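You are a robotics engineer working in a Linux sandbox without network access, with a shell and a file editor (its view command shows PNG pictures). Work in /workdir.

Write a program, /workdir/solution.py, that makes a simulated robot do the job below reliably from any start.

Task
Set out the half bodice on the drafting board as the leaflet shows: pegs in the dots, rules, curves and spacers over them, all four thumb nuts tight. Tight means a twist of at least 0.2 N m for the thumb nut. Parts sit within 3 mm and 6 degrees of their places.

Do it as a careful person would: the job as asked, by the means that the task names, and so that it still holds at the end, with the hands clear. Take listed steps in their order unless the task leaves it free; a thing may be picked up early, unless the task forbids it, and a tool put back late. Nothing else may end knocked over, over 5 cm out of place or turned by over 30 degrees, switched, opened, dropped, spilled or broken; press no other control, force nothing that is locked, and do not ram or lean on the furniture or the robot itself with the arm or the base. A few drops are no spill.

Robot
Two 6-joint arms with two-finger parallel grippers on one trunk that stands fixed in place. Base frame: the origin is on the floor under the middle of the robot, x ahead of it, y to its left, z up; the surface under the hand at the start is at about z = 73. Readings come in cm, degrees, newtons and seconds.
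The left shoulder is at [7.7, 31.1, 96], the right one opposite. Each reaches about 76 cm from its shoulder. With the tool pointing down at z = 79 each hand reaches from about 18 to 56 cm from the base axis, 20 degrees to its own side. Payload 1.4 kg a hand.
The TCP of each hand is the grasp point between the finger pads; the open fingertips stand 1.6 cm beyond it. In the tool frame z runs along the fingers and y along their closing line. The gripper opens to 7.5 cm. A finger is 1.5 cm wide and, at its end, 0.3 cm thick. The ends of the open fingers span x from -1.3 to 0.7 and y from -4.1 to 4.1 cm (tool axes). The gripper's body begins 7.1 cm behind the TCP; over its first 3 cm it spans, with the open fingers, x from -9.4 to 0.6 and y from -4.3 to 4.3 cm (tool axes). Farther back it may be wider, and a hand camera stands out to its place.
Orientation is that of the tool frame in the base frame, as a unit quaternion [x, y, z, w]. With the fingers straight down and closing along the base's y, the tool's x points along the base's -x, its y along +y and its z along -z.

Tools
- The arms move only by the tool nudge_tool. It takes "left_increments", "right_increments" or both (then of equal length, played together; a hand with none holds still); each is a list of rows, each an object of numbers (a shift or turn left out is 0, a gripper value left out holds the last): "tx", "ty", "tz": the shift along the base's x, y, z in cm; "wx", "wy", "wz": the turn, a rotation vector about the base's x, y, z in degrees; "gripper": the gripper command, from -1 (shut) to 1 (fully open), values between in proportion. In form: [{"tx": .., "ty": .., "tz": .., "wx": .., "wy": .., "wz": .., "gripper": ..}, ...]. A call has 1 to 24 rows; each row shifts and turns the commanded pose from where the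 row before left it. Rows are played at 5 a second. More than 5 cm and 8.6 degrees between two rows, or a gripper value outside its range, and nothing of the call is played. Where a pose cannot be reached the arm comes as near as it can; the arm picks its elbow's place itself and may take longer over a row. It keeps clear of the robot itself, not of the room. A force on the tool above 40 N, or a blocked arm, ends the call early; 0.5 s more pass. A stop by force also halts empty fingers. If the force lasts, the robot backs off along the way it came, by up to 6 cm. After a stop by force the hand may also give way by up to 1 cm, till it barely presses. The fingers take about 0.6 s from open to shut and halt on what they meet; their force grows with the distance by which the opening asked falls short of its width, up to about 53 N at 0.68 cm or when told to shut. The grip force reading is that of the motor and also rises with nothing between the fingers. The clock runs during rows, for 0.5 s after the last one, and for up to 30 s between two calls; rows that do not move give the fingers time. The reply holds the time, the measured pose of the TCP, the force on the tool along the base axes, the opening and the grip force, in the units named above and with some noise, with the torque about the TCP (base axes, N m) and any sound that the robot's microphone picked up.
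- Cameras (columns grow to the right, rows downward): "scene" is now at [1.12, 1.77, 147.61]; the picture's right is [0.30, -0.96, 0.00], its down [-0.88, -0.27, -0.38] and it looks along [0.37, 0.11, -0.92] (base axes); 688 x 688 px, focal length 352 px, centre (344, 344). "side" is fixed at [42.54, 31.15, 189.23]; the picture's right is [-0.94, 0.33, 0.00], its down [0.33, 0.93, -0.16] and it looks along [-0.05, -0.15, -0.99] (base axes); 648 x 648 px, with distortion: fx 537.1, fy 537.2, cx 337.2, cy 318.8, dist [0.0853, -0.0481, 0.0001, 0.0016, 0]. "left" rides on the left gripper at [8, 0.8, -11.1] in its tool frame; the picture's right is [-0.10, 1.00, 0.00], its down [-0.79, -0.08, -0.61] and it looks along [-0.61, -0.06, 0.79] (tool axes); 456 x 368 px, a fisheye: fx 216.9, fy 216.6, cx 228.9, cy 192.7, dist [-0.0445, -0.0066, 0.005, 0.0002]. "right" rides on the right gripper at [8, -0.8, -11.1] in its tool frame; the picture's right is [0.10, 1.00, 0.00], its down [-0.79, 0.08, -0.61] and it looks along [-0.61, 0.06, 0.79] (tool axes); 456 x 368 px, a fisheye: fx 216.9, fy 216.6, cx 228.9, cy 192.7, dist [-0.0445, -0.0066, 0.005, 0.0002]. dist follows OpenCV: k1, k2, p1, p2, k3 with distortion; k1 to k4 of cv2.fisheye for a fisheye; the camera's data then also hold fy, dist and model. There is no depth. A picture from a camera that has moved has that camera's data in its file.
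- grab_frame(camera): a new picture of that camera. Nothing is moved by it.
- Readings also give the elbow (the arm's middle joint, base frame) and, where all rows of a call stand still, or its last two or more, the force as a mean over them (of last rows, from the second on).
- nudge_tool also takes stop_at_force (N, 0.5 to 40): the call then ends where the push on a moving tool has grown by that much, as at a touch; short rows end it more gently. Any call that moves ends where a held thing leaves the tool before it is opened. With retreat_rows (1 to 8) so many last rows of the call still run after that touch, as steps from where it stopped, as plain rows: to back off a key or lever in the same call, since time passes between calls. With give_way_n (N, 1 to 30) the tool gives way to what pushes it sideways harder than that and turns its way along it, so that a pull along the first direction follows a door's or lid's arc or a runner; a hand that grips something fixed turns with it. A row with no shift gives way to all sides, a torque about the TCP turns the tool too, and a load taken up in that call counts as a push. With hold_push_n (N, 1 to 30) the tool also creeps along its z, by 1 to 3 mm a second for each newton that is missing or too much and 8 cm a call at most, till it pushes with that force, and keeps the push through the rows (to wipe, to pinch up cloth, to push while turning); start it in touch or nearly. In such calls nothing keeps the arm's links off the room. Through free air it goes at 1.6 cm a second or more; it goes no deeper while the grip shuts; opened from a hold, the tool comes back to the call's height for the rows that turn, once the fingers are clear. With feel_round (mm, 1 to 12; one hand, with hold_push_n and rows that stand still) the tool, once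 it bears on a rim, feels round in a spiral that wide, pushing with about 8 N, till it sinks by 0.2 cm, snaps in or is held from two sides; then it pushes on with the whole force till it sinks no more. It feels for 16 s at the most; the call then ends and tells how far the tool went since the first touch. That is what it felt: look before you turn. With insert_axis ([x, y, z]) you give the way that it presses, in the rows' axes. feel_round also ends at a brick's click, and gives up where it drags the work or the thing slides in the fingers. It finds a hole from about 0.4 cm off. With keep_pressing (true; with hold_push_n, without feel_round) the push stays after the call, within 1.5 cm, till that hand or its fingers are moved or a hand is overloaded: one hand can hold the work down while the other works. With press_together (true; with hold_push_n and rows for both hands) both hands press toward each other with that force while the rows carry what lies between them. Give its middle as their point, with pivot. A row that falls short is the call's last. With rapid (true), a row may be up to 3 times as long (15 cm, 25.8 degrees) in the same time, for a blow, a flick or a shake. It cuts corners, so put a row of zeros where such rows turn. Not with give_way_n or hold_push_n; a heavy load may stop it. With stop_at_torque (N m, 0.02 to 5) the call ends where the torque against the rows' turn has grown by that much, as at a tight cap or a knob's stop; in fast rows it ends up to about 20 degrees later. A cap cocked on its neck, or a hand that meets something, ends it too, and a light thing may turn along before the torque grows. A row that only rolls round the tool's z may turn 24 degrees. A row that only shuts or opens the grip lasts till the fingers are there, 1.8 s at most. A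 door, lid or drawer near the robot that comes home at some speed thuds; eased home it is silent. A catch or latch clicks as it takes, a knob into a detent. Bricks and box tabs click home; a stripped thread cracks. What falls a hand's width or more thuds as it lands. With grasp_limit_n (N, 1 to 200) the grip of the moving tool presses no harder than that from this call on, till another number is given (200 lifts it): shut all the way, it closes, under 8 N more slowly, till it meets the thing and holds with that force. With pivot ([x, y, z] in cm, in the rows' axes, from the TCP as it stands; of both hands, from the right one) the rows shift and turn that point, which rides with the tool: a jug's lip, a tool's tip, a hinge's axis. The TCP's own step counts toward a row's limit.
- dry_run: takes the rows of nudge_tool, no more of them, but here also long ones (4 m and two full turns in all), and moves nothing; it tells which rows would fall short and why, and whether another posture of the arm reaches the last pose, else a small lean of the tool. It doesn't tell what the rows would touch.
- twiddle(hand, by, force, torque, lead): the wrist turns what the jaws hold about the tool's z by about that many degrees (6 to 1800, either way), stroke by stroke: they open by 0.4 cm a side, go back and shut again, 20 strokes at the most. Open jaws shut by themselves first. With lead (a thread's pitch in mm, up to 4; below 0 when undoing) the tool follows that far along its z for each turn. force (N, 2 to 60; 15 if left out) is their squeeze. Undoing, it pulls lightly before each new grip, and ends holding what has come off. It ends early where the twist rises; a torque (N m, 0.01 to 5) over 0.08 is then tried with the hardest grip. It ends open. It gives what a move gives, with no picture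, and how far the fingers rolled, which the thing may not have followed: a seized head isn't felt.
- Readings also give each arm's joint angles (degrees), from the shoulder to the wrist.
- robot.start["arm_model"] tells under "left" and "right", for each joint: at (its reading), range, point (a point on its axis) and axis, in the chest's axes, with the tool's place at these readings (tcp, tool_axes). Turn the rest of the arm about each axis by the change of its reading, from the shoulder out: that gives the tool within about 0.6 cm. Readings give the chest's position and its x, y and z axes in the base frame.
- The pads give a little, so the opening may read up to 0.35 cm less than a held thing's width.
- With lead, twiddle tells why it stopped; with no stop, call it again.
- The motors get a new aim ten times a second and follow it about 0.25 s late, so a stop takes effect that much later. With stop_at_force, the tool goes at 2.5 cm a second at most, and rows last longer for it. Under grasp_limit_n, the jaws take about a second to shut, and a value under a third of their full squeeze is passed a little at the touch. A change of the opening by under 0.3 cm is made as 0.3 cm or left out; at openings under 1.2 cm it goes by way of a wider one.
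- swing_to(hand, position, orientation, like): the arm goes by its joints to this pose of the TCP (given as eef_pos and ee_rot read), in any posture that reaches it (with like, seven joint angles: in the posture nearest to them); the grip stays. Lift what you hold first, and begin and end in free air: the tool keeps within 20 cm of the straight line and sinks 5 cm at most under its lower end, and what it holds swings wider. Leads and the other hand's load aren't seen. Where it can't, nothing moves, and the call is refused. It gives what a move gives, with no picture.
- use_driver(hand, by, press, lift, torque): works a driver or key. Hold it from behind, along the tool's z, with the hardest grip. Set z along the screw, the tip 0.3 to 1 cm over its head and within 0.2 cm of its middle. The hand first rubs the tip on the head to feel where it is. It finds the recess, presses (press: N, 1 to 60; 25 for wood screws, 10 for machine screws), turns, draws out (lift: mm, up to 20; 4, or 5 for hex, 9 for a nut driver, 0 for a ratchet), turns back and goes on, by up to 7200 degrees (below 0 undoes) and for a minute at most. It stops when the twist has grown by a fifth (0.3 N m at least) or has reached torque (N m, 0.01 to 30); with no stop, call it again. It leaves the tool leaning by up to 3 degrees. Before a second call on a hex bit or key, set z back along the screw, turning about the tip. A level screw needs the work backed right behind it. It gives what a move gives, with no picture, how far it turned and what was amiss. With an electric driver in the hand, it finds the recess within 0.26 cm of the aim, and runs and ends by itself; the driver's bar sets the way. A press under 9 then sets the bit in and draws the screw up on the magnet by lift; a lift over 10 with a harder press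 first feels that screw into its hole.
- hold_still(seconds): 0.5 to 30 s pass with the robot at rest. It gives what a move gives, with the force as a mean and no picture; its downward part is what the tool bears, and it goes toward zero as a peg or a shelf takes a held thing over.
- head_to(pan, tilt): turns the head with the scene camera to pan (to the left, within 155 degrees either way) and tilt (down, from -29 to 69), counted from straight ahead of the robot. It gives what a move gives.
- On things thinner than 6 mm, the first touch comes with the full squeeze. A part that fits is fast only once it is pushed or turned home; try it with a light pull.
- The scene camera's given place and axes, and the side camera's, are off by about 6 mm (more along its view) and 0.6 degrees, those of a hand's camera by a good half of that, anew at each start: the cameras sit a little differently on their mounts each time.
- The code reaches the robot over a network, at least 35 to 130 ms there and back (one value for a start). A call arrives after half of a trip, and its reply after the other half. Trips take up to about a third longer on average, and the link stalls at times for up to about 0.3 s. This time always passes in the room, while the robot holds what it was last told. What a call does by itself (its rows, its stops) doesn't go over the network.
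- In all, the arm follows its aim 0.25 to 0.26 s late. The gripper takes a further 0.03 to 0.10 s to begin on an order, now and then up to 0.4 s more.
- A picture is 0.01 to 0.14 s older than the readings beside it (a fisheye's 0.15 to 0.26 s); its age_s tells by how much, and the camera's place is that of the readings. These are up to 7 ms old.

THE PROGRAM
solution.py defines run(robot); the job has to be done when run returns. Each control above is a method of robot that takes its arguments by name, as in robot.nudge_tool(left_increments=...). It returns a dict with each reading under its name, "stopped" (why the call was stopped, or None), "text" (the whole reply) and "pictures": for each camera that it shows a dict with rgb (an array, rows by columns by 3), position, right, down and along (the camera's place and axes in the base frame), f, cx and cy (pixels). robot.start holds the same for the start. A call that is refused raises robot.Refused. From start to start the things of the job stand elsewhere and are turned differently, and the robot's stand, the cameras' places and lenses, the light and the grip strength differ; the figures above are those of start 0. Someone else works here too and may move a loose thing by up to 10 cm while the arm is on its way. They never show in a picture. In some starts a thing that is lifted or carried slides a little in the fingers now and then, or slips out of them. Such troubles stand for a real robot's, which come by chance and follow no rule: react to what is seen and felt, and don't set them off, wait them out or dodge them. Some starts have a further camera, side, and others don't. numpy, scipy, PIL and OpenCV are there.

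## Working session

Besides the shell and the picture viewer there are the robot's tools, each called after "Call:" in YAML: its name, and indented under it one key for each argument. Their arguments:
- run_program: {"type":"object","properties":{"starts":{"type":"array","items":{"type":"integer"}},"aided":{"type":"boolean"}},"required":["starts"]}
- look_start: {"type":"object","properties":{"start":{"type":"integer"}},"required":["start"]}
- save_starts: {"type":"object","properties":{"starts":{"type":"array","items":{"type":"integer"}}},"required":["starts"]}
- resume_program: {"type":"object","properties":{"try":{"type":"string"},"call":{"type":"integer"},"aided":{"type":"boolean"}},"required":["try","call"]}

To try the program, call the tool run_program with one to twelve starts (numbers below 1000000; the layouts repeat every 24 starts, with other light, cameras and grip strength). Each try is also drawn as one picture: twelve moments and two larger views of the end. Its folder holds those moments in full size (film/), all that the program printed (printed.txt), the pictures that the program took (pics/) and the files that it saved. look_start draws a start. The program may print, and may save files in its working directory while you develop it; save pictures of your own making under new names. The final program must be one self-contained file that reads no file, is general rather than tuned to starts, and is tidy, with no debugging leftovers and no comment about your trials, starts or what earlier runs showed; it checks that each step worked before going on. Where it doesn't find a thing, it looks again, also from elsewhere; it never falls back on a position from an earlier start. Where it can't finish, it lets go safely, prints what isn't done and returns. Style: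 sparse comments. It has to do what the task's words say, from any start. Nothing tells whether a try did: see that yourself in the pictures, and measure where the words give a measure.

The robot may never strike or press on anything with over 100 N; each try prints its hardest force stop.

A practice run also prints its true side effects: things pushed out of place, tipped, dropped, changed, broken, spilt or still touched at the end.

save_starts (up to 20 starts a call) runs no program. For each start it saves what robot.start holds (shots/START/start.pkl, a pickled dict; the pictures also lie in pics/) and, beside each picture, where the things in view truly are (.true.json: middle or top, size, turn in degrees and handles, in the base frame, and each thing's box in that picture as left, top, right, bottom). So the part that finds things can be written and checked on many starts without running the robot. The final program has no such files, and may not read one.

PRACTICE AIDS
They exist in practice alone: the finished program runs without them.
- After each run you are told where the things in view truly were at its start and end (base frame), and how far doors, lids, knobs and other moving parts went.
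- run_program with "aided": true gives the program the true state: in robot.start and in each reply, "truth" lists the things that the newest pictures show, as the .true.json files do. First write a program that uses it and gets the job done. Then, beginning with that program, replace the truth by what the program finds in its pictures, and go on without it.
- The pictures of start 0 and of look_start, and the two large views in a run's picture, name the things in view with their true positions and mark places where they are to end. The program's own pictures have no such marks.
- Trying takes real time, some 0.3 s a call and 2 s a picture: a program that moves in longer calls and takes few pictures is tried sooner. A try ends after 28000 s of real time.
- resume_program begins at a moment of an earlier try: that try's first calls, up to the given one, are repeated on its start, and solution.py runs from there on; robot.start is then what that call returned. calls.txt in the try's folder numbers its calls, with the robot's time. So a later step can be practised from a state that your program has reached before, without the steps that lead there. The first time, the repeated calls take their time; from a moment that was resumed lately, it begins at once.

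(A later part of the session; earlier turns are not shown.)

```bash
cd /workdir && cat src/a_geom.py src/b_kin.py src/c_parts.py
```

```text
import cv2
import numpy as np
from scipy.ndimage import gaussian_filter
from scipy.optimize import least_squares
from scipy.spatial.transform import Rotation

rad, deg, norm, inv = np.radians, np.degrees, np.linalg.norm, np.linalg.inv
UP = np.array([0.0, 0.0, 1.0])


class Trouble(Exception):
    """A step did not work out."""


# ---------------------------------------------------------------- geometry (cm, radians)

def rot(v):
    return Rotation.from_rotvec(v).as_matrix()


def rotvec(R):
    return Rotation.from_matrix(R).as_rotvec()


def about(axis, angle):
    """Rotation matrices about x, y or z (0, 1, 2) for an array of angles."""
    angle = np.asarray(angle, float)
    R = np.zeros(angle.shape + (3, 3))
    i, j = (axis + 1) % 3, (axis + 2) % 3
    R[..., axis, axis] = 1
    R[..., i, i] = R[..., j, j] = np.cos(angle)
    R[..., j, i] = np.sin(angle)
    R[..., i, j] = -np.sin(angle)
    return R


def pose(R=np.eye(3), p=(0, 0, 0)):
    T = np.zeros(np.broadcast_shapes(np.shape(R)[:-2], np.shape(p)[:-1]) + (4, 4))
    T[..., :3, :3], T[..., :3, 3], T[..., 3, 3] = R, p, 1
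    return T


def vec(*parts):
    return np.stack(np.broadcast_arrays(*parts), -1).astype(float)


def flat(x, y, z, yaw):
    return pose(about(2, yaw), vec(x, y, z))


def shift(p):
    return pose(p=np.asarray(p, float))


def lift(z):
    return shift(vec(0, 0, z))


def apply(T, X):
    origin = T[:3, 3] if T.ndim == 2 else T[..., None, :3, 3]
    return np.asarray(X, float) @ np.swapaxes(T[..., :3, :3], -1, -2) + origin


def move(R, v):
    return np.einsum("...ij,...j->...i", R, np.asarray(v, float))


def yaw_of(T):
    return np.arctan2(T[..., 1, 0], T[..., 0, 0])


def levelled(T, z):
    return flat(T[0, 3], T[1, 3], z, yaw_of(T))


def lean_of(T):
    return np.arccos(np.clip(T[..., 2, 2], -1, 1))


def tilt_of(T):
    """How far a tool's fingers lean away from its camera."""
    return np.arctan2(-T[..., 2, 0], -T[..., 2, 2])


def askew(T):
    return lean_of(T) > 0.01


def apart(A, B):
    return norm(A[:2, 3] - B[:2, 3])


def wrap(a):
    return (a + np.pi) % (2 * np.pi) - np.pi


def unit(v):
    return v / (norm(v, axis=-1, keepdims=True) + 1e-12)


def between(A, B, t):
    w = rotvec(B[:3, :3] @ A[:3, :3].T)
    return pose(rot(np.outer(t, w)) @ A[:3, :3], A[:3, 3] + np.outer(t, B[:3, 3] - A[:3, 3]))


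def eased(n):
    t = np.arange(1, n + 1) / n
    return t * t * (3 - 2 * t)


def pointing(yaw, tilt=0.0):
    """Tool orientation with level jaws, the fingers leaning away from the camera by tilt."""
    return about(2, yaw) @ about(1, np.pi - np.asarray(tilt))


def resample(points, step):
    """Evenly spaced points along a polyline, and its direction at each."""
    points = np.asarray(points, float)
    s = np.r_[0, np.cumsum(norm(np.diff(points, axis=0), axis=1))]
    n = max(1, round(s[-1] / step))
    at = (np.arange(n) + 0.5) * s[-1] / n

    def point(t):
        return np.stack([np.interp(t, s, c) for c in points.T], -1)

    return point(at), unit(point(at + 0.05) - point(at - 0.05))


def ring(centre, radius, n):
    a = (np.arange(n) + 0.5) * 2 * np.pi / n
    return centre + radius * vec(np.cos(a), np.sin(a), 0), vec(-np.sin(a), np.cos(a), 0)


def joined(pairs):
    return [np.concatenate(column) for column in zip(*pairs)]


def box(half_x, half_y):
    return vec(half_x * np.array([-1, 1, 1, -1, -1]), half_y * np.array([-1, -1, 1, 1, -1]), 0)


# ---------------------------------------------------------------- the robot's build
# Joints: heading, shoulder, elbow, wrist pitch, wrist roll, spin.

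SHOULDER, UPPER, FORE, WRIST, HAND = np.array(
    [[2.0, 0, 0], [0, 0, 26.4], [-6.0, 0, 24.5], [0, 0, 7.4], [4.46, 0, 16.6]])
LOW, HIGH = rad([-125, -50, 26, -83, -65, -114]), rad([125, 108, 162, 85, 65, 114])
LEAST_BEND = rad(11)
STIFFNESS = np.array([8000, 8000, 8000, 1000, 1000, 1000])  # N cm/rad
BACKLASH = rad([0.175, 0.08, 0.03, 0.07, 0.09, 0.09])
FRICTION = rad([0.37, 1.1, 0.65, 0.6, 0.6, 0.55]) + BACKLASH
PAD = np.array([[0.0, 0.0, 1.2]])
PLATE_X, PLATE_Y, PLATE_Z = 16.4, 41.5, (84.0, 86.2)
TIP_FRONT, TIP_BACK, TIP_Z = 0.65, -0.6, 1.6
# A finger's sections: z, the x of its back edge, its thickness.
FINGER = [(1.6, -0.6, 0.25), (1.0, -1.1, 0.33), (0.3, -1.8, 0.42), (-0.5, -2.5, 0.53), (-1.3, -3.3, 0.65),
          (-2.5, -4.4, 1.1), (-4.2, -6.0, 1.7), (-7.0, -9.4, 2.5)]


def chain(q):
    """Joint axes, joint places and tool pose, from the foot of the arm."""
    R1 = about(2, q[..., 0])
    R2, R3, R4 = (R1 @ about(1, q[..., 1:k].sum(-1)) for k in (2, 3, 4))
    R5 = R4 @ about(0, q[..., 4])
    R6 = R5 @ about(2, q[..., 5])
    p2 = move(R1, SHOULDER)
    p3 = p2 + move(R2, UPPER)
    p4 = p3 + move(R3, FORE)
    p5 = p4 + move(R4, WRIST)
    axes = np.stack([R1[..., 2], R1[..., 1], R1[..., 1], R1[..., 1], R4[..., 0], R5[..., 2]], -2)
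    return axes, np.stack([0 * p2, p2, p3, p4, p5, p5], -2), pose(R6, p5 + move(R6, HAND))


def jacobian(q, points):
    """How points given in the tool's frame move with each joint: points x 3 x 6."""
    axes, places, T = chain(q)
    return np.swapaxes(np.cross(axes, apply(T, points)[:, None] - places), 1, 2)


def unchain(T):
    R = T[..., :3, :3]
    w = T[..., :3, 3] - move(R, HAND)
    heading = np.arctan2(w[..., 1], w[..., 0])
    L = about(2, -heading) @ R
    roll = -np.arcsin(np.clip(L[..., 1, 2], -1, 1))
    pitch = np.arctan2(L[..., 0, 2], L[..., 2, 2]) % (2 * np.pi)
    spin = np.arctan2(L[..., 1, 0], L[..., 1, 1])
    x = np.hypot(w[..., 0], w[..., 1]) - SHOULDER[0] - WRIST[2] * np.sin(pitch)
    z = w[..., 2] - WRIST[2] * np.cos(pitch)
    a, b = norm(UPPER), norm(FORE)
    bend = np.arccos(np.clip((x * x + z * z - a * a - b * b) / (2 * a * b), -1, np.cos(LEAST_BEND)))
    shoulder = np.arctan2(x, z) - np.arctan2(b * np.sin(bend), a + b * np.cos(bend))
    elbow = bend - np.arctan2(FORE[0], FORE[2])
    return np.stack([heading, shoulder, elbow, pitch - shoulder - elbow, roll, spin], -1)


def slack(q):
    """Degrees left to the nearest joint limit."""
    return deg(np.minimum(q - LOW, HIGH - q).min(-1))


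def finger_points(opening, sections=FINGER, sides=(-1, 1)):
    return np.array([(x, side * (opening / 2 + y), z) for z, back, thick in sections for side in sides
                     for y in (0, thick) for x in np.linspace(TIP_FRONT, back, 3 if z > -1 else 5)])


def lowest_corner(T, opening):
    """The height of the lowest corner of the fingertips, for a tool pose."""
    return apply(T, finger_points(opening, FINGER[:1]))[..., 2].min(-1)


def off_plate(X, under=-np.inf):
    """How far each set of points keeps from the plate that the arms stand on."""
    x, y, z = np.moveaxis(X, -1, 0)
    return np.where(z > under, np.max([x - PLATE_X, np.abs(y) - PLATE_Y, z - PLATE_Z[1]], 0), np.inf).min(-1)


def grid(*axes):
    return np.stack(np.meshgrid(*axes, indexing="ij"), -1).reshape(-1, len(axes)).astype(float)


HOUSING = grid(np.linspace(-9.4, 0.6, 5), np.linspace(-4.3, 4.3, 4), (-7.1, -10))
LENS = np.array([8, 0, -11.1])
CAMERA = grid((-1.5, 1.5), (-1.5, 0, 1.5), (0, 1.5, 3)) @ about(1, rad(142.3)).T + LENS
BODY = np.vstack([HOUSING, CAMERA, grid((-8, -1), (-3.5, 3.5), (-16, -24)), vec((6, 3.5, 1), 0, (-13, -13.5, -14))])


# ---------------------------------------------------------------- the kit
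# The pattern is drafted in inches: u from the nape to the waist, v from the centre line outward.

TABLE, TOP, THICK = 73.0, 75.2, 0.8
BOARD = box(23.5, 15.0)
RACK = box(10.0, 1.6)
RACK_TOP = 74.8
PEG_LENGTH, PEG_IN_RACK, PEG_DEPTH = 4.6, 73.5, 1.5
GOLD, WOOD = 72, 42
# How far each hue may stray downward and upward.
HUE_GAPS = {4: (45, 20), 31: (18, 14), WOOD: (25, 20), 52: (14, 16), GOLD: (24, 30), 76: (17, 35), 170: (50, 32),
            214: (32, 26), 251: (26, 32), 300: (32, 42)}


def spot(u, v):
    return vec((np.asarray(u) - 8) * 2.54, (4.75 - np.asarray(v)) * 2.54, 0)


DOTS = dict(neck=spot(3, 0), chest=spot(9, 0), shoulder=spot(1, 7.5), mid=spot(5, 7.5), arm=spot(9, 7.5))
STUDS = dict(nape=spot(0, 3.5), under=spot(9, 9.5), side=spot(16, 8.5), waist=spot(16, 0))
STUD_HEIGHT = dict(nape=3.6, under=3.6, side=2.8, waist=2.8)
PINS = {**DOTS, **STUDS}
QUARTER = np.linspace(0, np.pi / 2, 40)
NECKLINE = spot(3 * np.cos(QUARTER), 3.5 * np.sin(QUARTER))
ARMHOLE = spot(5 + 4 * np.sin(QUARTER), 9.5 - 2 * np.cos(QUARTER))


def drawn_lines():
    strokes = [((0, 0), (16, 0)), ((0, 0), (0, 7.5)), ((0, 7.5), (5, 7.5)), ((7, 7.5), (9, 7.5)), ((9, 0), (9, 9)),
               ((9, 9.5), (16, 8.5)), ((16, 0), (16, 8.5)), ((0.25, 4.5), (1, 7.5))]
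    X, D = joined([resample([spot(*a), spot(*b)], 0.5) for a, b in strokes])
    clear = norm(X[:, None] - list(PINS.values()), axis=2).min(1) > 1.1
    return X[clear], D[clear]


LINES = drawn_lines()
DOT_RIMS = joined([ring(dot, 0.75, 14) for dot in DOTS.values()])
BOARD_RIM = resample(BOARD, 0.8)


class Slab:
    """A flat part: a band of even width along a spine, with holes. Its origin is the middle of its underside."""

    def __init__(self, hue, spine, holes, width, corner, height=THICK, collar=0.0):
        self.hue, self.width, self.height, self.collar = hue, width, height, collar
        self.round = len(spine) == 1
        self.spine, ways = (np.array(spine), vec([1], 0, 0)) if self.round else resample(spine, 0.5)
        self.home = self.spine.mean(0)
        self.spine, self.holes = self.spine - self.home, np.array(holes) - self.home
        self.headings = np.arctan2(ways[:, 1], ways[:, 0])
        r, c = width / 2, width / 2 - corner
        arc = corner * vec(np.sin(QUARTER), -np.cos(QUARTER), 0) + (c, -c, 0)
        cap = np.vstack([arc, arc[::-1] * (1, -1, 1)])
        side = r * np.cross(ways, UP)
        loop = np.vstack([self.spine + side, apply(flat(*self.holes[-1], self.headings[-1]), cap),
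                          (self.spine - side)[::-1], apply(flat(*self.holes[0], self.headings[0] + np.pi), cap)])
        self.outline, self.ways = resample(np.vstack([loop, loop[:1]]), 0.2 if self.round else 0.35)
        straight = not self.round and np.ptp(self.headings) < 0.01
        self.reversible = straight and len(holes) > 1 and norm(self.holes + self.holes[::-1]) < 0.1
        self.lopsided = straight and not self.reversible
        self.core = np.vstack([self.spine, self.holes]) + UP * height / 2
        self.middle = UP * (collar + height) / 2
        self.hull = np.vstack([self.outline + height * UP, self.outline + collar * UP, self.outline * (0.55 if collar else 1)])

    def silhouette(self, eye):
        """The outline as seen from eye: where a wall shows, its farther edge."""
        wall = np.sum((eye - self.outline) * np.cross(self.ways, UP), 1) * eye[2] > 0
        X, D = self.outline + np.outer(np.where(wall, self.collar, self.height), UP), self.ways * np.sign(eye[2])
        if self.round and norm(eye[:2]) > abs(eye[2]):
            z = np.outer(np.linspace(self.collar, self.height, 6)[1:-1], UP)
            turn = np.arccos(self.width / 2 / max(norm(eye[:2]), self.width))
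            flanks = [about(2, side * turn) @ unit(eye * (1, 1, 0)) * self.width / 2 for side in (1, -1)]
            return joined([(X, D), (z + flanks[0], 0 * z + UP), (z + flanks[1], 0 * z - UP)])
        return X, D

    def wall_top(self, eye):
        wall = (np.sum(unit((eye - self.outline) * (1, 1, 0)) * np.cross(self.ways, UP), 1) > 0.4) & (eye[2] > 0)
        return self.outline[wall] + UP * self.height, self.ways[wall]

    def hole_rims(self, eye):
        X, D = joined([ring(hole + UP * self.height * (eye[2] > 0), 0.46, 12) for hole in self.holes])
        return X, -D * np.sign(eye[2])


class Peg:
    hue, width, height, round, lopsided = GOLD, 0.8, PEG_LENGTH, True, False
    core = vec(0, 0, np.linspace(0.2, 4.4, 9))
    outline = ring(0, 0.4, 12)[0]
    holes, middle = np.zeros((1, 3)), UP * PEG_LENGTH / 2
    hull = np.vstack([outline + PEG_LENGTH * UP, outline])

    @staticmethod
    def silhouette(eye):
        """The sides and the top as seen from eye."""
        near = unit(eye * (1, 1, 0))
        right = np.cross(UP, near)
        z = np.outer(np.linspace(0.7, 3.9, 14), UP)
        a = np.linspace(-0.9, 0.9, 5)[:, None]
        out, way = np.cos(a) * near + np.sin(a) * right, np.cos(a) * right - np.sin(a) * near
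        return joined([(z + 0.4 * right, 0 * z + UP), (z - 0.4 * right, 0 * z - UP), (PEG_LENGTH * UP - 0.24 * out, -way)])

    @staticmethod
    def tip(eye):
        """The outline of the chamfered tip."""
        right, a = unit(np.cross(UP, eye)), np.linspace(-0.6, 0.6, 9)[:, None]
        ways = np.cos(a) * np.cross(right, unit(eye)) + np.sin(a) * right
        end, shoulder = 0.21 * unit(ways * (1, 1, 0)), 0.4 * unit(ways * (1, 1, 0)) + 0.35 * UP
        return np.where(np.sum((end - shoulder) * ways, 1)[:, None] > 0, end, shoulder), np.cross(unit(eye), ways)


def rule(hue, *pins):
    return Slab(hue, [PINS[pins[0]], PINS[pins[-1]]], [PINS[p] for p in pins], 2.6, 0.5), pins


def curve(hue, line, *pins):
    return Slab(hue, line, [PINS[p] for p in pins], 2.4, 1.2), pins


PARTS = dict(green=rule(170, "under", "side"), red=rule(31, "shoulder", "mid", "arm"),
             blue=rule(251, "neck", "chest", "waist"), orange=rule(52, "waist", "side"),
             yellow=rule(76, "chest", "arm", "under"), purple=curve(300, NECKLINE, "neck", "nape"),
             pink=curve(4, ARMHOLE, "mid", "under"), teal=rule(214, "nape", "shoulder"))
PEG = Peg()
SPACER = Slab(None, [0 * UP], [0 * UP], 2.2, 1.1)
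NUT = Slab(GOLD, [0 * UP], [0 * UP], 2.76, 1.38, 1.4, 0.5)


def tipped(shape, lean):
    """The pose of a round thing that leans so far, resting on the ground with its middle over the origin."""
    T = pose(about(1, lean)) @ shift(-shape.middle)
    return lift(-apply(T, shape.hull)[..., 2].min(-1)) @ T


class Place:
    """Where something is to end, and the mouths where it meets its pins or its hole, in the board's frame."""

    def __init__(self, name, shape, pins, level):
        self.name, self.shape = name, shape
        self.pose = shift((PINS[pins[0]] if shape.round else shape.home) + level * UP)
        tops = [0 if shape is PEG else STUD_HEIGHT.get(pin, PEG_LENGTH - PEG_DEPTH) for pin in pins]
        self.studs = np.array([pin in STUDS for pin in pins])
        self.mouths = np.array([PINS[pin] for pin in pins]) + np.outer(tops, UP)


def layer(level, *names):
    return [Place(f"the {name} part", *PARTS[name], level * THICK) for name in names]


def on_pins(what, shape, **levels):
    return [Place(f"the {what} at the {pin} point", shape, [pin], level * THICK) for pin, level in levels.items()]


STEPS = (on_pins("peg", PEG, **dict.fromkeys(DOTS, -PEG_DEPTH / THICK)) + layer(0, "green", "red", "blue")
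         + on_pins("spacer", SPACER, nape=0, shoulder=1, mid=1) + layer(1, "orange", "yellow", "purple")
         + layer(2, "pink", "teal") + on_pins("thumb nut", NUT, waist=2, side=2, nape=3, under=3))
```

```bash
cd /workdir && cat src/d_pic.py src/e_arm.py
```

```text
# ---------------------------------------------------------------- seeing

def summits(score, size, least, most=16):
    """Where the highest local peaks of a map lie, the best first."""
    peaks = np.argwhere((score == cv2.dilate(score, np.ones((size, size)))) & (score > least))
    return sorted(map(tuple, peaks), key=lambda p: -score[p])[:most]


class Picture:
    def __init__(self, data):
        self.rgb = data["rgb"].astype(np.float32)
        self.balance(self.rgb.reshape(-1, 3))
        self.f = np.array([data["f"], data.get("fy", data["f"])])
        self.c = np.array([data["cx"], data["cy"]])
        self.fisheye = np.array(data["dist"]) if data.get("model") == "fisheye" else None
        axes = Rotation.from_matrix(np.c_[data["right"], data["down"], data["along"]]).as_matrix()
        self.place = pose(axes, data["position"])
        self.open = np.zeros(self.grey.shape, np.uint8)
        self.open[4:-4, 4:-4] = 1
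        if self.fisheye is not None:
            v, u = np.indices(self.grey.shape)
            self.open[np.hypot(u - self.c[0], v - self.c[1]) > 1.02 * self.f[0]] = 0

    def balance(self, samples):
        """Take out the colour cast, given pixels that are mostly grey."""
        lit = samples[(samples.mean(1) > 30) & (samples.max(1) < 250)]
        if len(lit):
            self.rgb = self.rgb / np.median(lit / lit.mean(1, keepdims=True), 0)
        self.grey = self.rgb.mean(2)

    def bend(self, t):
        k, s = self.fisheye, t * t
        return 1 + s * (k[0] + s * (k[1] + s * (k[2] + s * k[3])))

    def project(self, X):
        if self.fisheye is None:
            return X[..., :2] / np.maximum(X[..., 2:], 1.0) * self.f + self.c
        r = np.hypot(X[..., 0], X[..., 1]) + 1e-9
        t = np.minimum(np.arctan2(r, X[..., 2]), 1.5)
        return X[..., :2] * (t * self.bend(t) / r)[..., None] * self.f + self.c

    def pixel(self, X):
        return self.project(apply(inv(self.place), X))

    def eye(self, T):
        return apply(inv(T), self.place[:3, 3])

    @staticmethod
    def sample(image, uv):
        uv = np.atleast_2d(uv).astype(np.float32)
        return cv2.remap(image, uv.reshape(len(uv), -1, 2), None, cv2.INTER_LINEAR).reshape(uv.shape[:-1] + image.shape[2:])

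    def span(self, length, z):
        """About how many pixels a length at height z covers."""
        return int(length * self.f[0] / (self.place[2, 3] - z)) | 1

    def shows(self, X):
        return self.sample(self.open, self.pixel(X)) > 0

    def hide_hull(self, X, grow=3):
        hull = cv2.convexHull(np.rint(self.pixel(X)).astype(np.int32))
        cv2.fillConvexPoly(self.open, hull, 0)
        cv2.polylines(self.open, [hull], True, 0, 2 * grow)

    def colour(self, hue, pure=False):
        """How much of this hue each pixel holds; greys give 0. With pure, shading and neighbouring hues are left out."""
        a, b = self.rgb @ np.float32([0.707, -0.707, 0]), self.rgb @ np.float32([0.408, 0.408, -0.816])
        c, s = float(np.cos(rad(hue))), float(np.sin(rad(hue)))
        along, across = a * c + b * s, b * c - a * s
        if not pure:
            return np.maximum(along - 0.7 * np.abs(across), 0)
        below, above = (float(np.tan(rad(gap))) for gap in HUE_GAPS[hue])
        return np.maximum(along - np.maximum(across / above, -across / below), 0) / (self.grey + 15)

    def patches(self, hue, size):
        """Near 1 where this hue is at its strongest within size pixels, 0 where it is missing."""
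        amount = self.colour(hue, True)
        return amount / (cv2.dilate(cv2.blur(amount, (3, 3)), np.ones((size, size))) + 0.04)

    def dark_marks(self, size):
        closed = cv2.morphologyEx(self.grey, cv2.MORPH_CLOSE, np.ones((size, size)))
        return (closed - self.grey) / (closed + 20)

    def contrast(self):
        level = np.log(self.grey + 20)
        return np.clip(level - cv2.GaussianBlur(level, (0, 0), 3), -0.15, 0.15)

    def search(self, layers, z, area, yaws, step=0.3):
        """Slide weighted point patterns over the plane at height z. Gives the best score and pose at each place."""
        half = int(max(norm(X[:, :2], axis=1).max() for _, X, _ in layers) / step) + 2
        xs, ys = (np.arange(lo - half * step, hi + half * step, step) for lo, hi in area)
        uv = self.pixel(vec(xs[:, None], ys, z))
        seen = self.sample(self.open, uv)
        view = np.dstack([cv2.GaussianBlur(self.sample(image, uv) * seen, (0, 0), 0.7) for image, _, _ in layers])
        best = None
        for yaw in yaws:
            pattern = np.zeros((2 * half + 1, 2 * half + 1, len(layers)), np.float32)
            for k, (_, X, weights) in enumerate(layers):
                i, j = np.rint(X @ about(2, yaw)[:2].T / step + half).astype(int).T
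                np.add.at(pattern, (i, j, k), weights)
            score = cv2.matchTemplate(view, pattern, cv2.TM_CCORR)
            if best is None:
                best, turn = score, np.full(score.shape, yaw)
            turn[score > best] = yaw
            best = np.maximum(best, score)
        return [(best[i, j], flat(xs[i + half], ys[j + half], z, turn[i, j])) for i, j in summits(best, 7, -np.inf)]

    def edge_axes(self, T, X, D):
        """The pixels of an outline, and there the ways along it and outward."""
        uv = self.pixel(apply(T, X))
        t = unit(self.pixel(apply(T, X + 0.01 * D)) - uv)
        return uv, t, t[:, ::-1] * (-1, 1)

    def trace(self, image, T, X, D, reach, least, ridge=False, own=None):
        """Look across an outline for where image falls outward, for a dark line, or for any change in a colour image.

        With own, only places count where that falls outward too.
        """
        keep = self.shows(apply(T, X)) if len(X) else np.zeros(0, bool)
        X, D = X[keep], D[keep]
        if not len(X):
            return X, X[:, :2], X[:, :2], np.zeros(0, bool)
        uv, t, n = self.edge_axes(T, X, D)
        s = np.arange(-reach - 3, reach + 3.01, 0.25)
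        m = len(s) - 24

        def across(values):
            profile = sum(self.sample(values, (uv + k * t)[:, None] + s[:, None] * n[:, None]) for k in (-1, 0, 1)) / 3
            return lambda k: profile[:, 12 + k:12 + k + m]

        at = across(image)
        if ridge:
            high, low = np.minimum(at(-10), at(10)), (at(-2) + at(0) + at(2)) / 3
            score = at(-8) + at(8) - at(-2) - at(2)
        elif image.ndim == 3:
            high, low = norm(at(-6) - at(6), axis=2), 0
            score = norm(at(-3) + at(-1) - at(1) - at(3), axis=2)
        else:
            high, low = at(-6), at(6)
            score = at(-4) + at(-2) - at(2) - at(4)
        good = high - low > least[0] + least[1] * np.maximum(high, low)
        if own is not None:
            at = across(own)
            good &= at(-8) > 1.3 * at(8) + 0.03
        good[:, 1:-1] &= (score[:, 1:-1] >= score[:, :-2]) & (score[:, 1:-1] >= score[:, 2:])
        good[:, [0, -1]] = False
        i, j = np.arange(len(X)), np.argmax(good * score / (1 + (s[12:-12] / reach) ** 2), 1).clip(1, m - 2)
        a, b, c = score[i, j - 1], score[i, j], score[i, j + 1]
        off = s[12 + j] + 0.25 * np.clip((a - c) / (2 * (a - 2 * b + c) - 1e-6), -0.5, 0.5)
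        return X, uv + off[:, None] * n, n, good[i, j]

    def peg_tip(self, T, ahead):
        """How far along ahead a peg's tip lies from where T has it: the gold is followed to its end."""
        X, D = PEG.tip(self.eye(T))
        uv, _, n = self.edge_axes(T, X, D)
        s = np.arange(-0.6 * norm(uv[4] - self.pixel(apply(T, PEG_LENGTH / 2 * UP))), 14, 0.2)
        at = uv + s[:, None, None] * n[4]
        gold = self.sample(self.colour(GOLD, True), at[:, 2:7]).mean(1)
        last = s[np.cumsum(np.minimum(gold, 0.3) - np.clip(0.25 * gold[:15].mean(), 0.05, 0.14)).argmax()]
        step = norm(self.sample(self.rgb, at - 0.8 * n) - self.sample(self.rgb, at + 0.8 * n), axis=2)
        score = (step / (step + 40)).mean(1) * np.exp(-((s - last) / 3) ** 2)
        return s[score.argmax()] / ((self.pixel(apply(T, X[4]) + 0.1 * ahead) - uv[4]) @ n[4] * 10)

    def edge_misses(self, P, U, n, frame):
        """How far points lie from their traced edges, and how that changes with turns and shifts in frame."""
        uv = self.pixel(P)
        G = np.stack([np.sum((self.pixel(P + 1e-3 * e) - uv) * n, 1) * 1e3 for e in frame[:3, :3].T], 1)
        return np.sum((uv - U) * n, 1), np.c_[np.cross(apply(inv(frame), P), G), G]

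    def fit_board(self, start, frame, doubt, reaches):
        white = self.rgb.min(2)

        def edges(_, T, reach):
            X, D = BOARD_RIM
            sheer = np.sum((self.eye(T) - X) * np.cross(D, UP), 1) < 0
            return [self.trace(white, T, *LINES, reach, (4, 0.1), ridge=True),
                    self.trace(white, T, DOT_RIMS[0], -DOT_RIMS[1], min(reach, 3), (8, 0.25)),
                    self.trace(white, T, X[sheer], D[sheer], reach, (4, 0.1))]

        return fit([self], start, frame, doubt, edges, reaches)

    def find_board(self, yaws):
        X, D = BOARD_RIM
        out = 0.6 * np.cross(D, UP)
        marks = np.vstack([LINES[0], np.repeat(list(PINS.values()), 8, 0)])
        layers = [(self.dark_marks(7), marks, 3 / len(marks)),
                  (4 * self.contrast(), np.vstack([X - out, X + out]), np.repeat([1, -1], len(X)) / len(X))]
        return self.search(layers, TOP, ((18, 58), (-20, 50)), yaws)[0][1]

    def aim_at_board(self, board):
        """Turn the camera by a few degrees so that the board's lines fall on dark lines of the picture."""
        dark = (self.dark_marks(7) > 0.2) & (cv2.dilate(self.grey, np.ones((5, 5))) > 90) & (self.open > 0)
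        nearness = np.exp(-cv2.distanceTransform((~dark).astype(np.uint8), cv2.DIST_L2, 3) ** 2 / 18)
        turns = rot(rad(grid(np.arange(-9, 9.1, 0.75), np.arange(-9, 9.1, 0.75), np.arange(-6, 7, 2))))
        P = apply(inv(self.place) @ board, LINES[0][::2])
        score = self.sample(nearness, self.project(P @ turns)).sum(1)
        self.place = self.place @ pose(turns[score.argmax()])

    def fingertip(self, tool, opening, side):
        """The pixel of a finger's front corner, where it stands against something bright."""
        tip, root = self.pixel(apply(tool, [fingertip(opening, side), (0.2, side * (opening / 2 + 0.3), -1.3)]))
        way = unit(tip - root)
        along, across = np.arange(-22, 14, 0.25), np.arange(-14, 14, 0.25)
        uv = tip + along[:, None, None] * way + across[:, None] * way[::-1] * (-1, 1)
        patch = self.sample(self.grey, uv)
        dark, bright = np.percentile(patch[:24], 10), np.median(patch[-60:])
        labels = cv2.connectedComponents((patch < (dark + bright) / 2).astype(np.uint8))[1]
        finger = labels == np.bincount(labels[:8].ravel(), labels[:8].ravel() > 0).argmax()
        end = np.flatnonzero(finger.any(1))[-1]
        if bright < 1.8 * dark or not 30 < end < len(along) - 4 or finger[end - 6].sum() > 28:
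            return None
        return uv[end, 0] + (np.nonzero(finger[end - 8:end + 1])[1].mean() * (uv[0, 1] - uv[0, 0]))


def fit(pictures, start, frame, doubt, edges, reaches):
    """Move a model from start till its edges lie on the pictures'.

    doubt: how far it may turn about and shift along the axes of frame. Gives the pose, the share of the
    visible edge points that agree, and their number.
    """
    T, total, prior = start, np.zeros(6), 1 / np.square(doubt)
    for reach in reaches:
        traces = [joined(edges(picture, T, reach)) for picture in pictures]
        found = np.concatenate([trace[3] for trace in traces])
        if found.sum() < 6:
            return start, 0.0, 0
        for _ in range(3):
            r, J = joined([picture.edge_misses(apply(T, X), U, n, frame) for picture, (X, U, n, _) in zip(pictures, traces)])
            w = found / (1 + (r / (0.4 * reach)) ** 2) ** 2 / (0.45 * reach) ** 2
            H = J.T @ (J * w[:, None]) + np.diag(prior)
            total -= np.linalg.solve(H, J.T @ (w * r) + prior * total)
            T = frame @ pose(rot(total[:3]), total[3:]) @ inv(frame) @ start
    agree = found & (np.abs(r) < 0.8)
    return T, agree.mean(), int(agree.sum())


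def fit_part(pictures, shape, start, frame, doubt, reaches, floor=0):
    hues = {picture: picture.colour(shape.hue, True) for picture in pictures if shape.hue}

    def edges(picture, T, reach):
        eye = picture.eye(T)
        X, D = shape.silhouette(eye)
        shown = apply(T, X)[:, 2] > floor
        X, D = X[shown], D[shown]
        holes = [] if shape is PEG else [picture.trace(picture.rgb, T, *shape.hole_rims(eye), min(reach, 2 if shape is SPACER else 3), (12, 0))]
        if shape is SPACER:
            return [picture.trace(picture.grey, T, X, -D, min(reach, 2.5), (5, 0.1)),
                    picture.trace(picture.grey, T, *shape.wall_top(eye), min(reach, 2), (12, 0.25))] + holes
        if reach > 3:
            return [picture.trace(hues[picture], T, X, D, reach, (0.04, 0.25))]
        return [picture.trace(picture.rgb, T, X, D, reach, (10, 0), own=hues[picture])] + holes

    return fit(pictures, start, frame, doubt, edges, reaches)


def fingertip(opening, side):
    return vec(0.62, side * (opening / 2 + 0.1), 1.55)


# ---------------------------------------------------------------- moving

# What the readings miss: joint offsets, sag under gravity, the foot's lean and place, the camera's mount.
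USUAL_ERRORS = np.r_[np.zeros(6), 0.006, 0.018, 0.14, np.zeros(11)]
DOWN = np.eye(6)[1]
ERROR_SPREAD = np.r_[rad([0.8, 1, 1.2, 3, 1.5, 3]), 0.004, 0.012, 0.07, rad([0.4, 0.7]), 1.5, 1, 0.7, rad([0.35] * 3), 0.3, 0.3, 0.6]


class Arm:
    """One arm: its readings, a calibrated model of where it truly is, and aims that take up its joints' friction."""

    def __init__(self, robot, hand):
        self.robot, self.hand = robot, hand
        start = robot.start
        self.side = 1 if hand == "left" else -1
        self.foot = np.array(start["arm_model"][hand]["point"][0]) * (1, 1, 0) + start["chest position"]
        self.q = np.zeros(6)
        self.read(start)
        self.aim = self.reading
        self.given_mount = inv(self.reading) @ Picture(start["pictures"][hand]).place
        self.set_errors(USUAL_ERRORS)
        self.bias, self.wrist_lag = np.zeros(6), FRICTION.copy()
        self.parked = self.astray = False
        self.load = self.gripped = self.origin = None

    def read(self, reply):
        h, s = self.hand, -self.side
        self.reply = reply
        self.opening = reply[h + "_gripper_width"]
        self.reading = pose(Rotation.from_quat(reply[h + "_ee_rot"]).as_matrix(), reply[h + "_eef_pos"])
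        q = rad((np.array(reply[h + "_joint angles"])[[0, 1, 3, 4, 5, 6]] - (0, 0, 0, 0, 90, 0)) * (s, 1, 1, 1, s, s))
        J = jacobian(q, np.zeros((1, 3)))[0]
        miss = self.reading[:3, 3] - self.foot - chain(q)[2][:3, 3]
        q += J.T @ np.linalg.solve(J @ J.T + 100 * np.eye(3), miss)
        self.q = np.clip(self.q, q - BACKLASH, q + BACKLASH)

    def set_errors(self, x):
        self.errors = x
        self.stand = pose(rot([x[9], x[10], 0]), self.foot + x[11:14])
        self.mount = self.given_mount @ pose(rot(x[14:17]), x[17:20])

    def sag(self, q):
        axes, places, T = chain(q)
        shoulder, elbow, wrist = (places[..., j, :] for j in (1, 2, 3))
        masses = [(shoulder + elbow) / 2, elbow, wrist, T[..., :3, 3] - 11 * T[..., :3, 2] - 4 * T[..., :3, 0]]
        out = self.errors[:6] + 0 * q
        for j, weights in ((1, (1.0, 0.8, 1.1, 0.9)), (2, (0, 0, 1.1, 0.9)), (3, (0, 0, 0, 0.9))):
            lever = sum(w * (m - places[..., j, :]) for w, m in zip(weights, masses))
            out[..., j] += self.errors[5 + j] * np.sum(np.cross(UP, lever) * axes[..., j, :], -1) / 100
        return out

    def true(self, q):
        return self.stand @ chain(q + self.sag(q))[2]

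    def solve(self, T, rounds=3):
        q = exact = unchain(inv(self.stand) @ T)
        for _ in range(rounds):
            q = exact - self.sag(q)
        return q

    @property
    def tool(self):
        return self.true(self.q)

    def calibrate(self, views, board, board_doubt):
        """Fit the errors to views of the board and of the fingertips, some of them in touch with the board.

        Gives the board's pose and how many views agree.
        """
        Q, seen = np.array([v.q for v in views]), np.array([v.board for v in views])
        tips = [(fingertip(v.opening, side), uv) for v in views for side, uv in v.tips if uv is not None]
        usual = np.r_[USUAL_ERRORS, board[:2, 3], yaw_of(board)]
        spread = np.r_[ERROR_SPREAD, board_doubt, board_doubt, board_doubt / 80]

        def misses(x):
            self.set_errors(x[:-3])
            D = inv(self.true(Q) @ self.mount) @ flat(x[-3], x[-2], TOP, x[-1]) @ inv(seen)
            at_tips = [(views[0].project(apply(inv(self.mount), X)) - uv) / 0.5 for X, uv in tips]
            touches = [lowest_corner(inv(self.mount @ v.board), v.opening) / 0.04 for v in views if v.touching]
            return np.concatenate([D[:, :3, 3].ravel() / 0.05, deg(rotvec(D[:, :3, :3])).ravel() / 0.1, *at_tips, touches])

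        def costs(z):
            m = misses(usual + z * spread)
            drift = (self.true(Q) - chain(Q)[2])[:, :3, 3].mean(0) - self.foot
            return np.r_[np.sign(m) * 2 * np.sqrt(np.log1p(m * m / 4)), z, drift / 0.5]

        x = usual + spread * least_squares(costs, (np.r_[self.errors, usual[-3:]] - usual) / spread).x
        agree = norm(misses(x)[:3 * len(views)].reshape(-1, 3), axis=1) < 4
        return flat(x[-3], x[-2], TOP, x[-1]), agree.sum()

    def send(self, aims, opening=None, regrip=None, **options):
        """Play joint aims; with regrip the jaws open that wide for them and shut again. False if the robot stopped on the way."""
        if self.astray:
            self.find_aim()
        rows, stride = [], 3 if options.get("rapid") else 1
        for A in shift(self.foot) @ chain(np.asarray(aims))[2]:
            step = np.r_[A[:3, 3] - self.aim[:3, 3], deg(rotvec(A[:3, :3] @ self.aim[:3, :3].T))]
            n = int(max(norm(step[:3]) / 4.9, norm(step[3:]) / 8.5) / stride) + 1
            step = np.round(step / n, 2)
            rows += [dict(zip(("tx", "ty", "tz", "wx", "wy", "wz"), map(float, step))) for _ in range(n)]
            self.aim = pose(rot(n * rad(step[3:])) @ self.aim[:3, :3], self.aim[:3, 3] + n * step[:3])
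        if opening is not None:
            rows[0]["gripper"] = float(np.clip(opening / 3.75 - 1, -1, 1))
        if regrip is not None:
            rows = [{"gripper": regrip / 3.75 - 1}, *rows, {"gripper": -1.0}]
        for k in range(0, len(rows), 24):
            reply = self.robot.nudge_tool(**{self.hand + "_increments": rows[k:k + 24]}, **options)
            cut_short = bool(reply["stopped"]) or "out of reach" in reply["text"]
            if cut_short:
                note("SHORT", k, len(rows), [l for l in reply["text"].split("\n") if not l.startswith(("left_", "right_", "chest", "head", "time"))], deg(self.q).round())  #D
                break
        self.read(reply)
        if cut_short:
            self.aim, self.astray = self.reading, "torque" not in (reply["stopped"] or "")
            if self.load is not None and "left the tool" in (reply["stopped"] or ""):
                raise Trouble(f"the {self.load[0].name} slipped out of the fingers")
        return not cut_short

    def find_aim(self):
        """After a call was cut short the commanded pose is only roughly known: set it anew."""
        goal = shift(self.foot) @ chain(self.q + self.bias)[2]
        try:
            self.robot.swing_to(hand=self.hand, position=goal[:3, 3].tolist(),
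                                orientation=Rotation.from_matrix(goal[:3, :3]).as_quat().tolist())
            self.aim, self.astray = goal, False
        except self.robot.Refused:
            note("NO SWING")  #D
            self.aim = self.reading

    def follow(self, path, rest=2, free=True, **options):
        """Play joint targets, each aim leading its joint by the friction in the direction it travels."""
        at, run, aims = self.q, np.zeros(6), []
        for q in path:
            step = np.where(np.abs(q - at) > rad(0.06), q - at, 0)
            at, run = at + step, np.where(step * run < 0, 0, run) + step
            aims.append(q + self.bias + np.sign(run) * FRICTION)
            self.q = np.clip(self.q, q - rad(0.7), q + rad(0.7))
        done = self.send(aims + aims[-1:] * rest, **options)
        if done and rest and free:
            self.bias += 0.5 * (np.abs(run) > rad(1.2)) * np.clip(path[-1] - self.q, -rad(0.8), rad(0.8))
            self.bias = self.bias.clip(-rad(2), rad(2))
        return done

    def line(self, T, speed=2.0, **options):
        A = self.tool
        span = max(norm(T[:3, 3] - A[:3, 3]), deg(norm(rotvec(T[:3, :3] @ A[:3, :3].T))) / 3) / speed
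        return self.follow(self.solve(between(A, T, eased(int(1.5 * span) + 2))), **options)

    def hold(self, rows=2, **options):
        """Stand still with the aims in the middle of the friction."""
        return self.send([self.q + self.bias] * rows, **options)

    def raised(self, T, gap, points):
        """The pose from which the shoulder alone lowers points of the tool's frame by gap, so that the tool comes to T."""
        q = self.solve(T)
        return self.true(q + DOWN * gap / jacobian(q, points)[:, 2, 1].mean())

    def arc_misses(self, q, points, targets):
        """By how much points of the tool's frame would pass their targets if the shoulder alone lowered them."""
        for _ in range(2):
            way = jacobian(q, points)[:, :, 1]
            off = apply(self.true(q), points) - targets
            turn = -off[:, 2:] / way[:, 2:]
            q = q + DOWN * turn.mean()
        return (off + way * turn)[:, :2]

    def wrist_step(self, points, targets):
        """The wrist's turns that mend those misses, how far each moves the points, and how far all together do."""
        miss = self.arc_misses(self.q, points, targets).ravel()
        J = np.stack([self.arc_misses(self.q + 1e-3 * e, points, targets).ravel() - miss for e in np.eye(6)[3:]], 1) * 1e3
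        step = -np.linalg.solve(J.T @ J + np.diag([1, 1, 1 if len(points) > 1 else 1e4]), J.T @ miss)
        return step, norm((J * step).reshape(-1, 2, 3), axis=1).max(0), norm((J @ step).reshape(-1, 2), axis=1).max()

    def trim(self, points, targets, within):
        """Mend the misses by the wrist. A joint sticks under a small step, so it backs off and lands anew till it is right."""
        for _ in range(12):
            step, effects, miss = self.wrist_step(points, targets)
            if miss < within or np.abs(step).max() > rad(2):
                break
            moving = np.r_[0, 0, 0, effects >= min(0.65 * within, effects.max())]
            goal = self.q + moving * np.r_[0, 0, 0, step]
            back, home = goal + self.bias - moving * (FRICTION + rad(2.2)), goal + self.bias + moving * self.wrist_lag
            self.q = self.q - moving * rad(3)
            self.send([back, back, home, home, home])
            self.wrist_lag += 0.3 * moving * np.clip(goal - self.q, -rad(0.5), rad(0.5))

    def dip(self, point, z, force=4.0):
        """Lower a point of the tool's frame to height z by the shoulder alone, pressing lightly. Gives its height."""
        lever = -jacobian(self.q, [point])[0, 2, 1]
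        spare = force * lever / STIFFNESS[1]
        height = apply(self.tool, point)[2]
        for _ in range(6):
            turn = max(min((height - z) / lever, spare + 0.4 / lever), spare)
            self.follow(self.q + np.outer((0.4, 0.7, 1), DOWN * turn), rest=1, free=False)
            before, height = height, apply(self.tool, point)[2]
            if height < z + 0.15 or height > before - 0.07:
                break
        return height

    def touch(self, z):
        """Set the fingertips down lightly on a surface at about height z. Gives how far over z they stop."""
        corners = finger_points(self.opening, FINGER[:1])
        corner = corners[apply(self.tool, corners)[:, 2].argmin()]
        return self.dip(corner, z - 0.8, force=2.5) - z

    def rock(self, point, sideways, down=3.0):
        """Press a point of the tool's frame down, and push it to and fro with the wrist in four directions."""
        J = jacobian(self.q, [point])[0]
        ways = apply(flat(0, 0, 0, yaw_of(self.tool)), [(1, 0, 0), (0, 1, 0), (0.7, 0.7, 0), (-0.7, 0.7, 0)])
        forces = sideways * np.array([0.6, 1, 0.3, -0.3, -1, -0.6])[:, None] * ways[:, None]
        aims = []
        for force in forces.reshape(-1, 3):
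            leads = np.outer(np.linspace(1, 0, 9), force * (1, 1, 0)) @ J - down * J[2]
            options = self.q + self.bias + leads / STIFFNESS + np.sign(leads) * FRICTION * (0, 1, 0, 1, 1, 1)
            room = off_plate(apply(shift(self.foot) @ chain(options)[2], BODY))
            aims.append(options[np.argmax(room >= min(0.7, room[-1]))])
        self.send(aims)

    def look(self):
        picture = Picture(self.robot.grab_frame(camera=self.hand)["pictures"][self.hand])
        tool = self.tool
        picture.q, picture.opening, picture.place = self.q, self.opening, tool @ self.mount
        for side in (-1, 1):
            for k in (0, 4, 6):
                picture.hide_hull(apply(tool, finger_points(self.opening, FINGER[k:k + (5 if k == 0 else 3)], [side])), 2)
        picture.hide_hull(apply(tool, np.vstack([HOUSING * (1, 1.3, 1), grid((-8, 0), (-4, 4), (-20,))])))
        return picture
```

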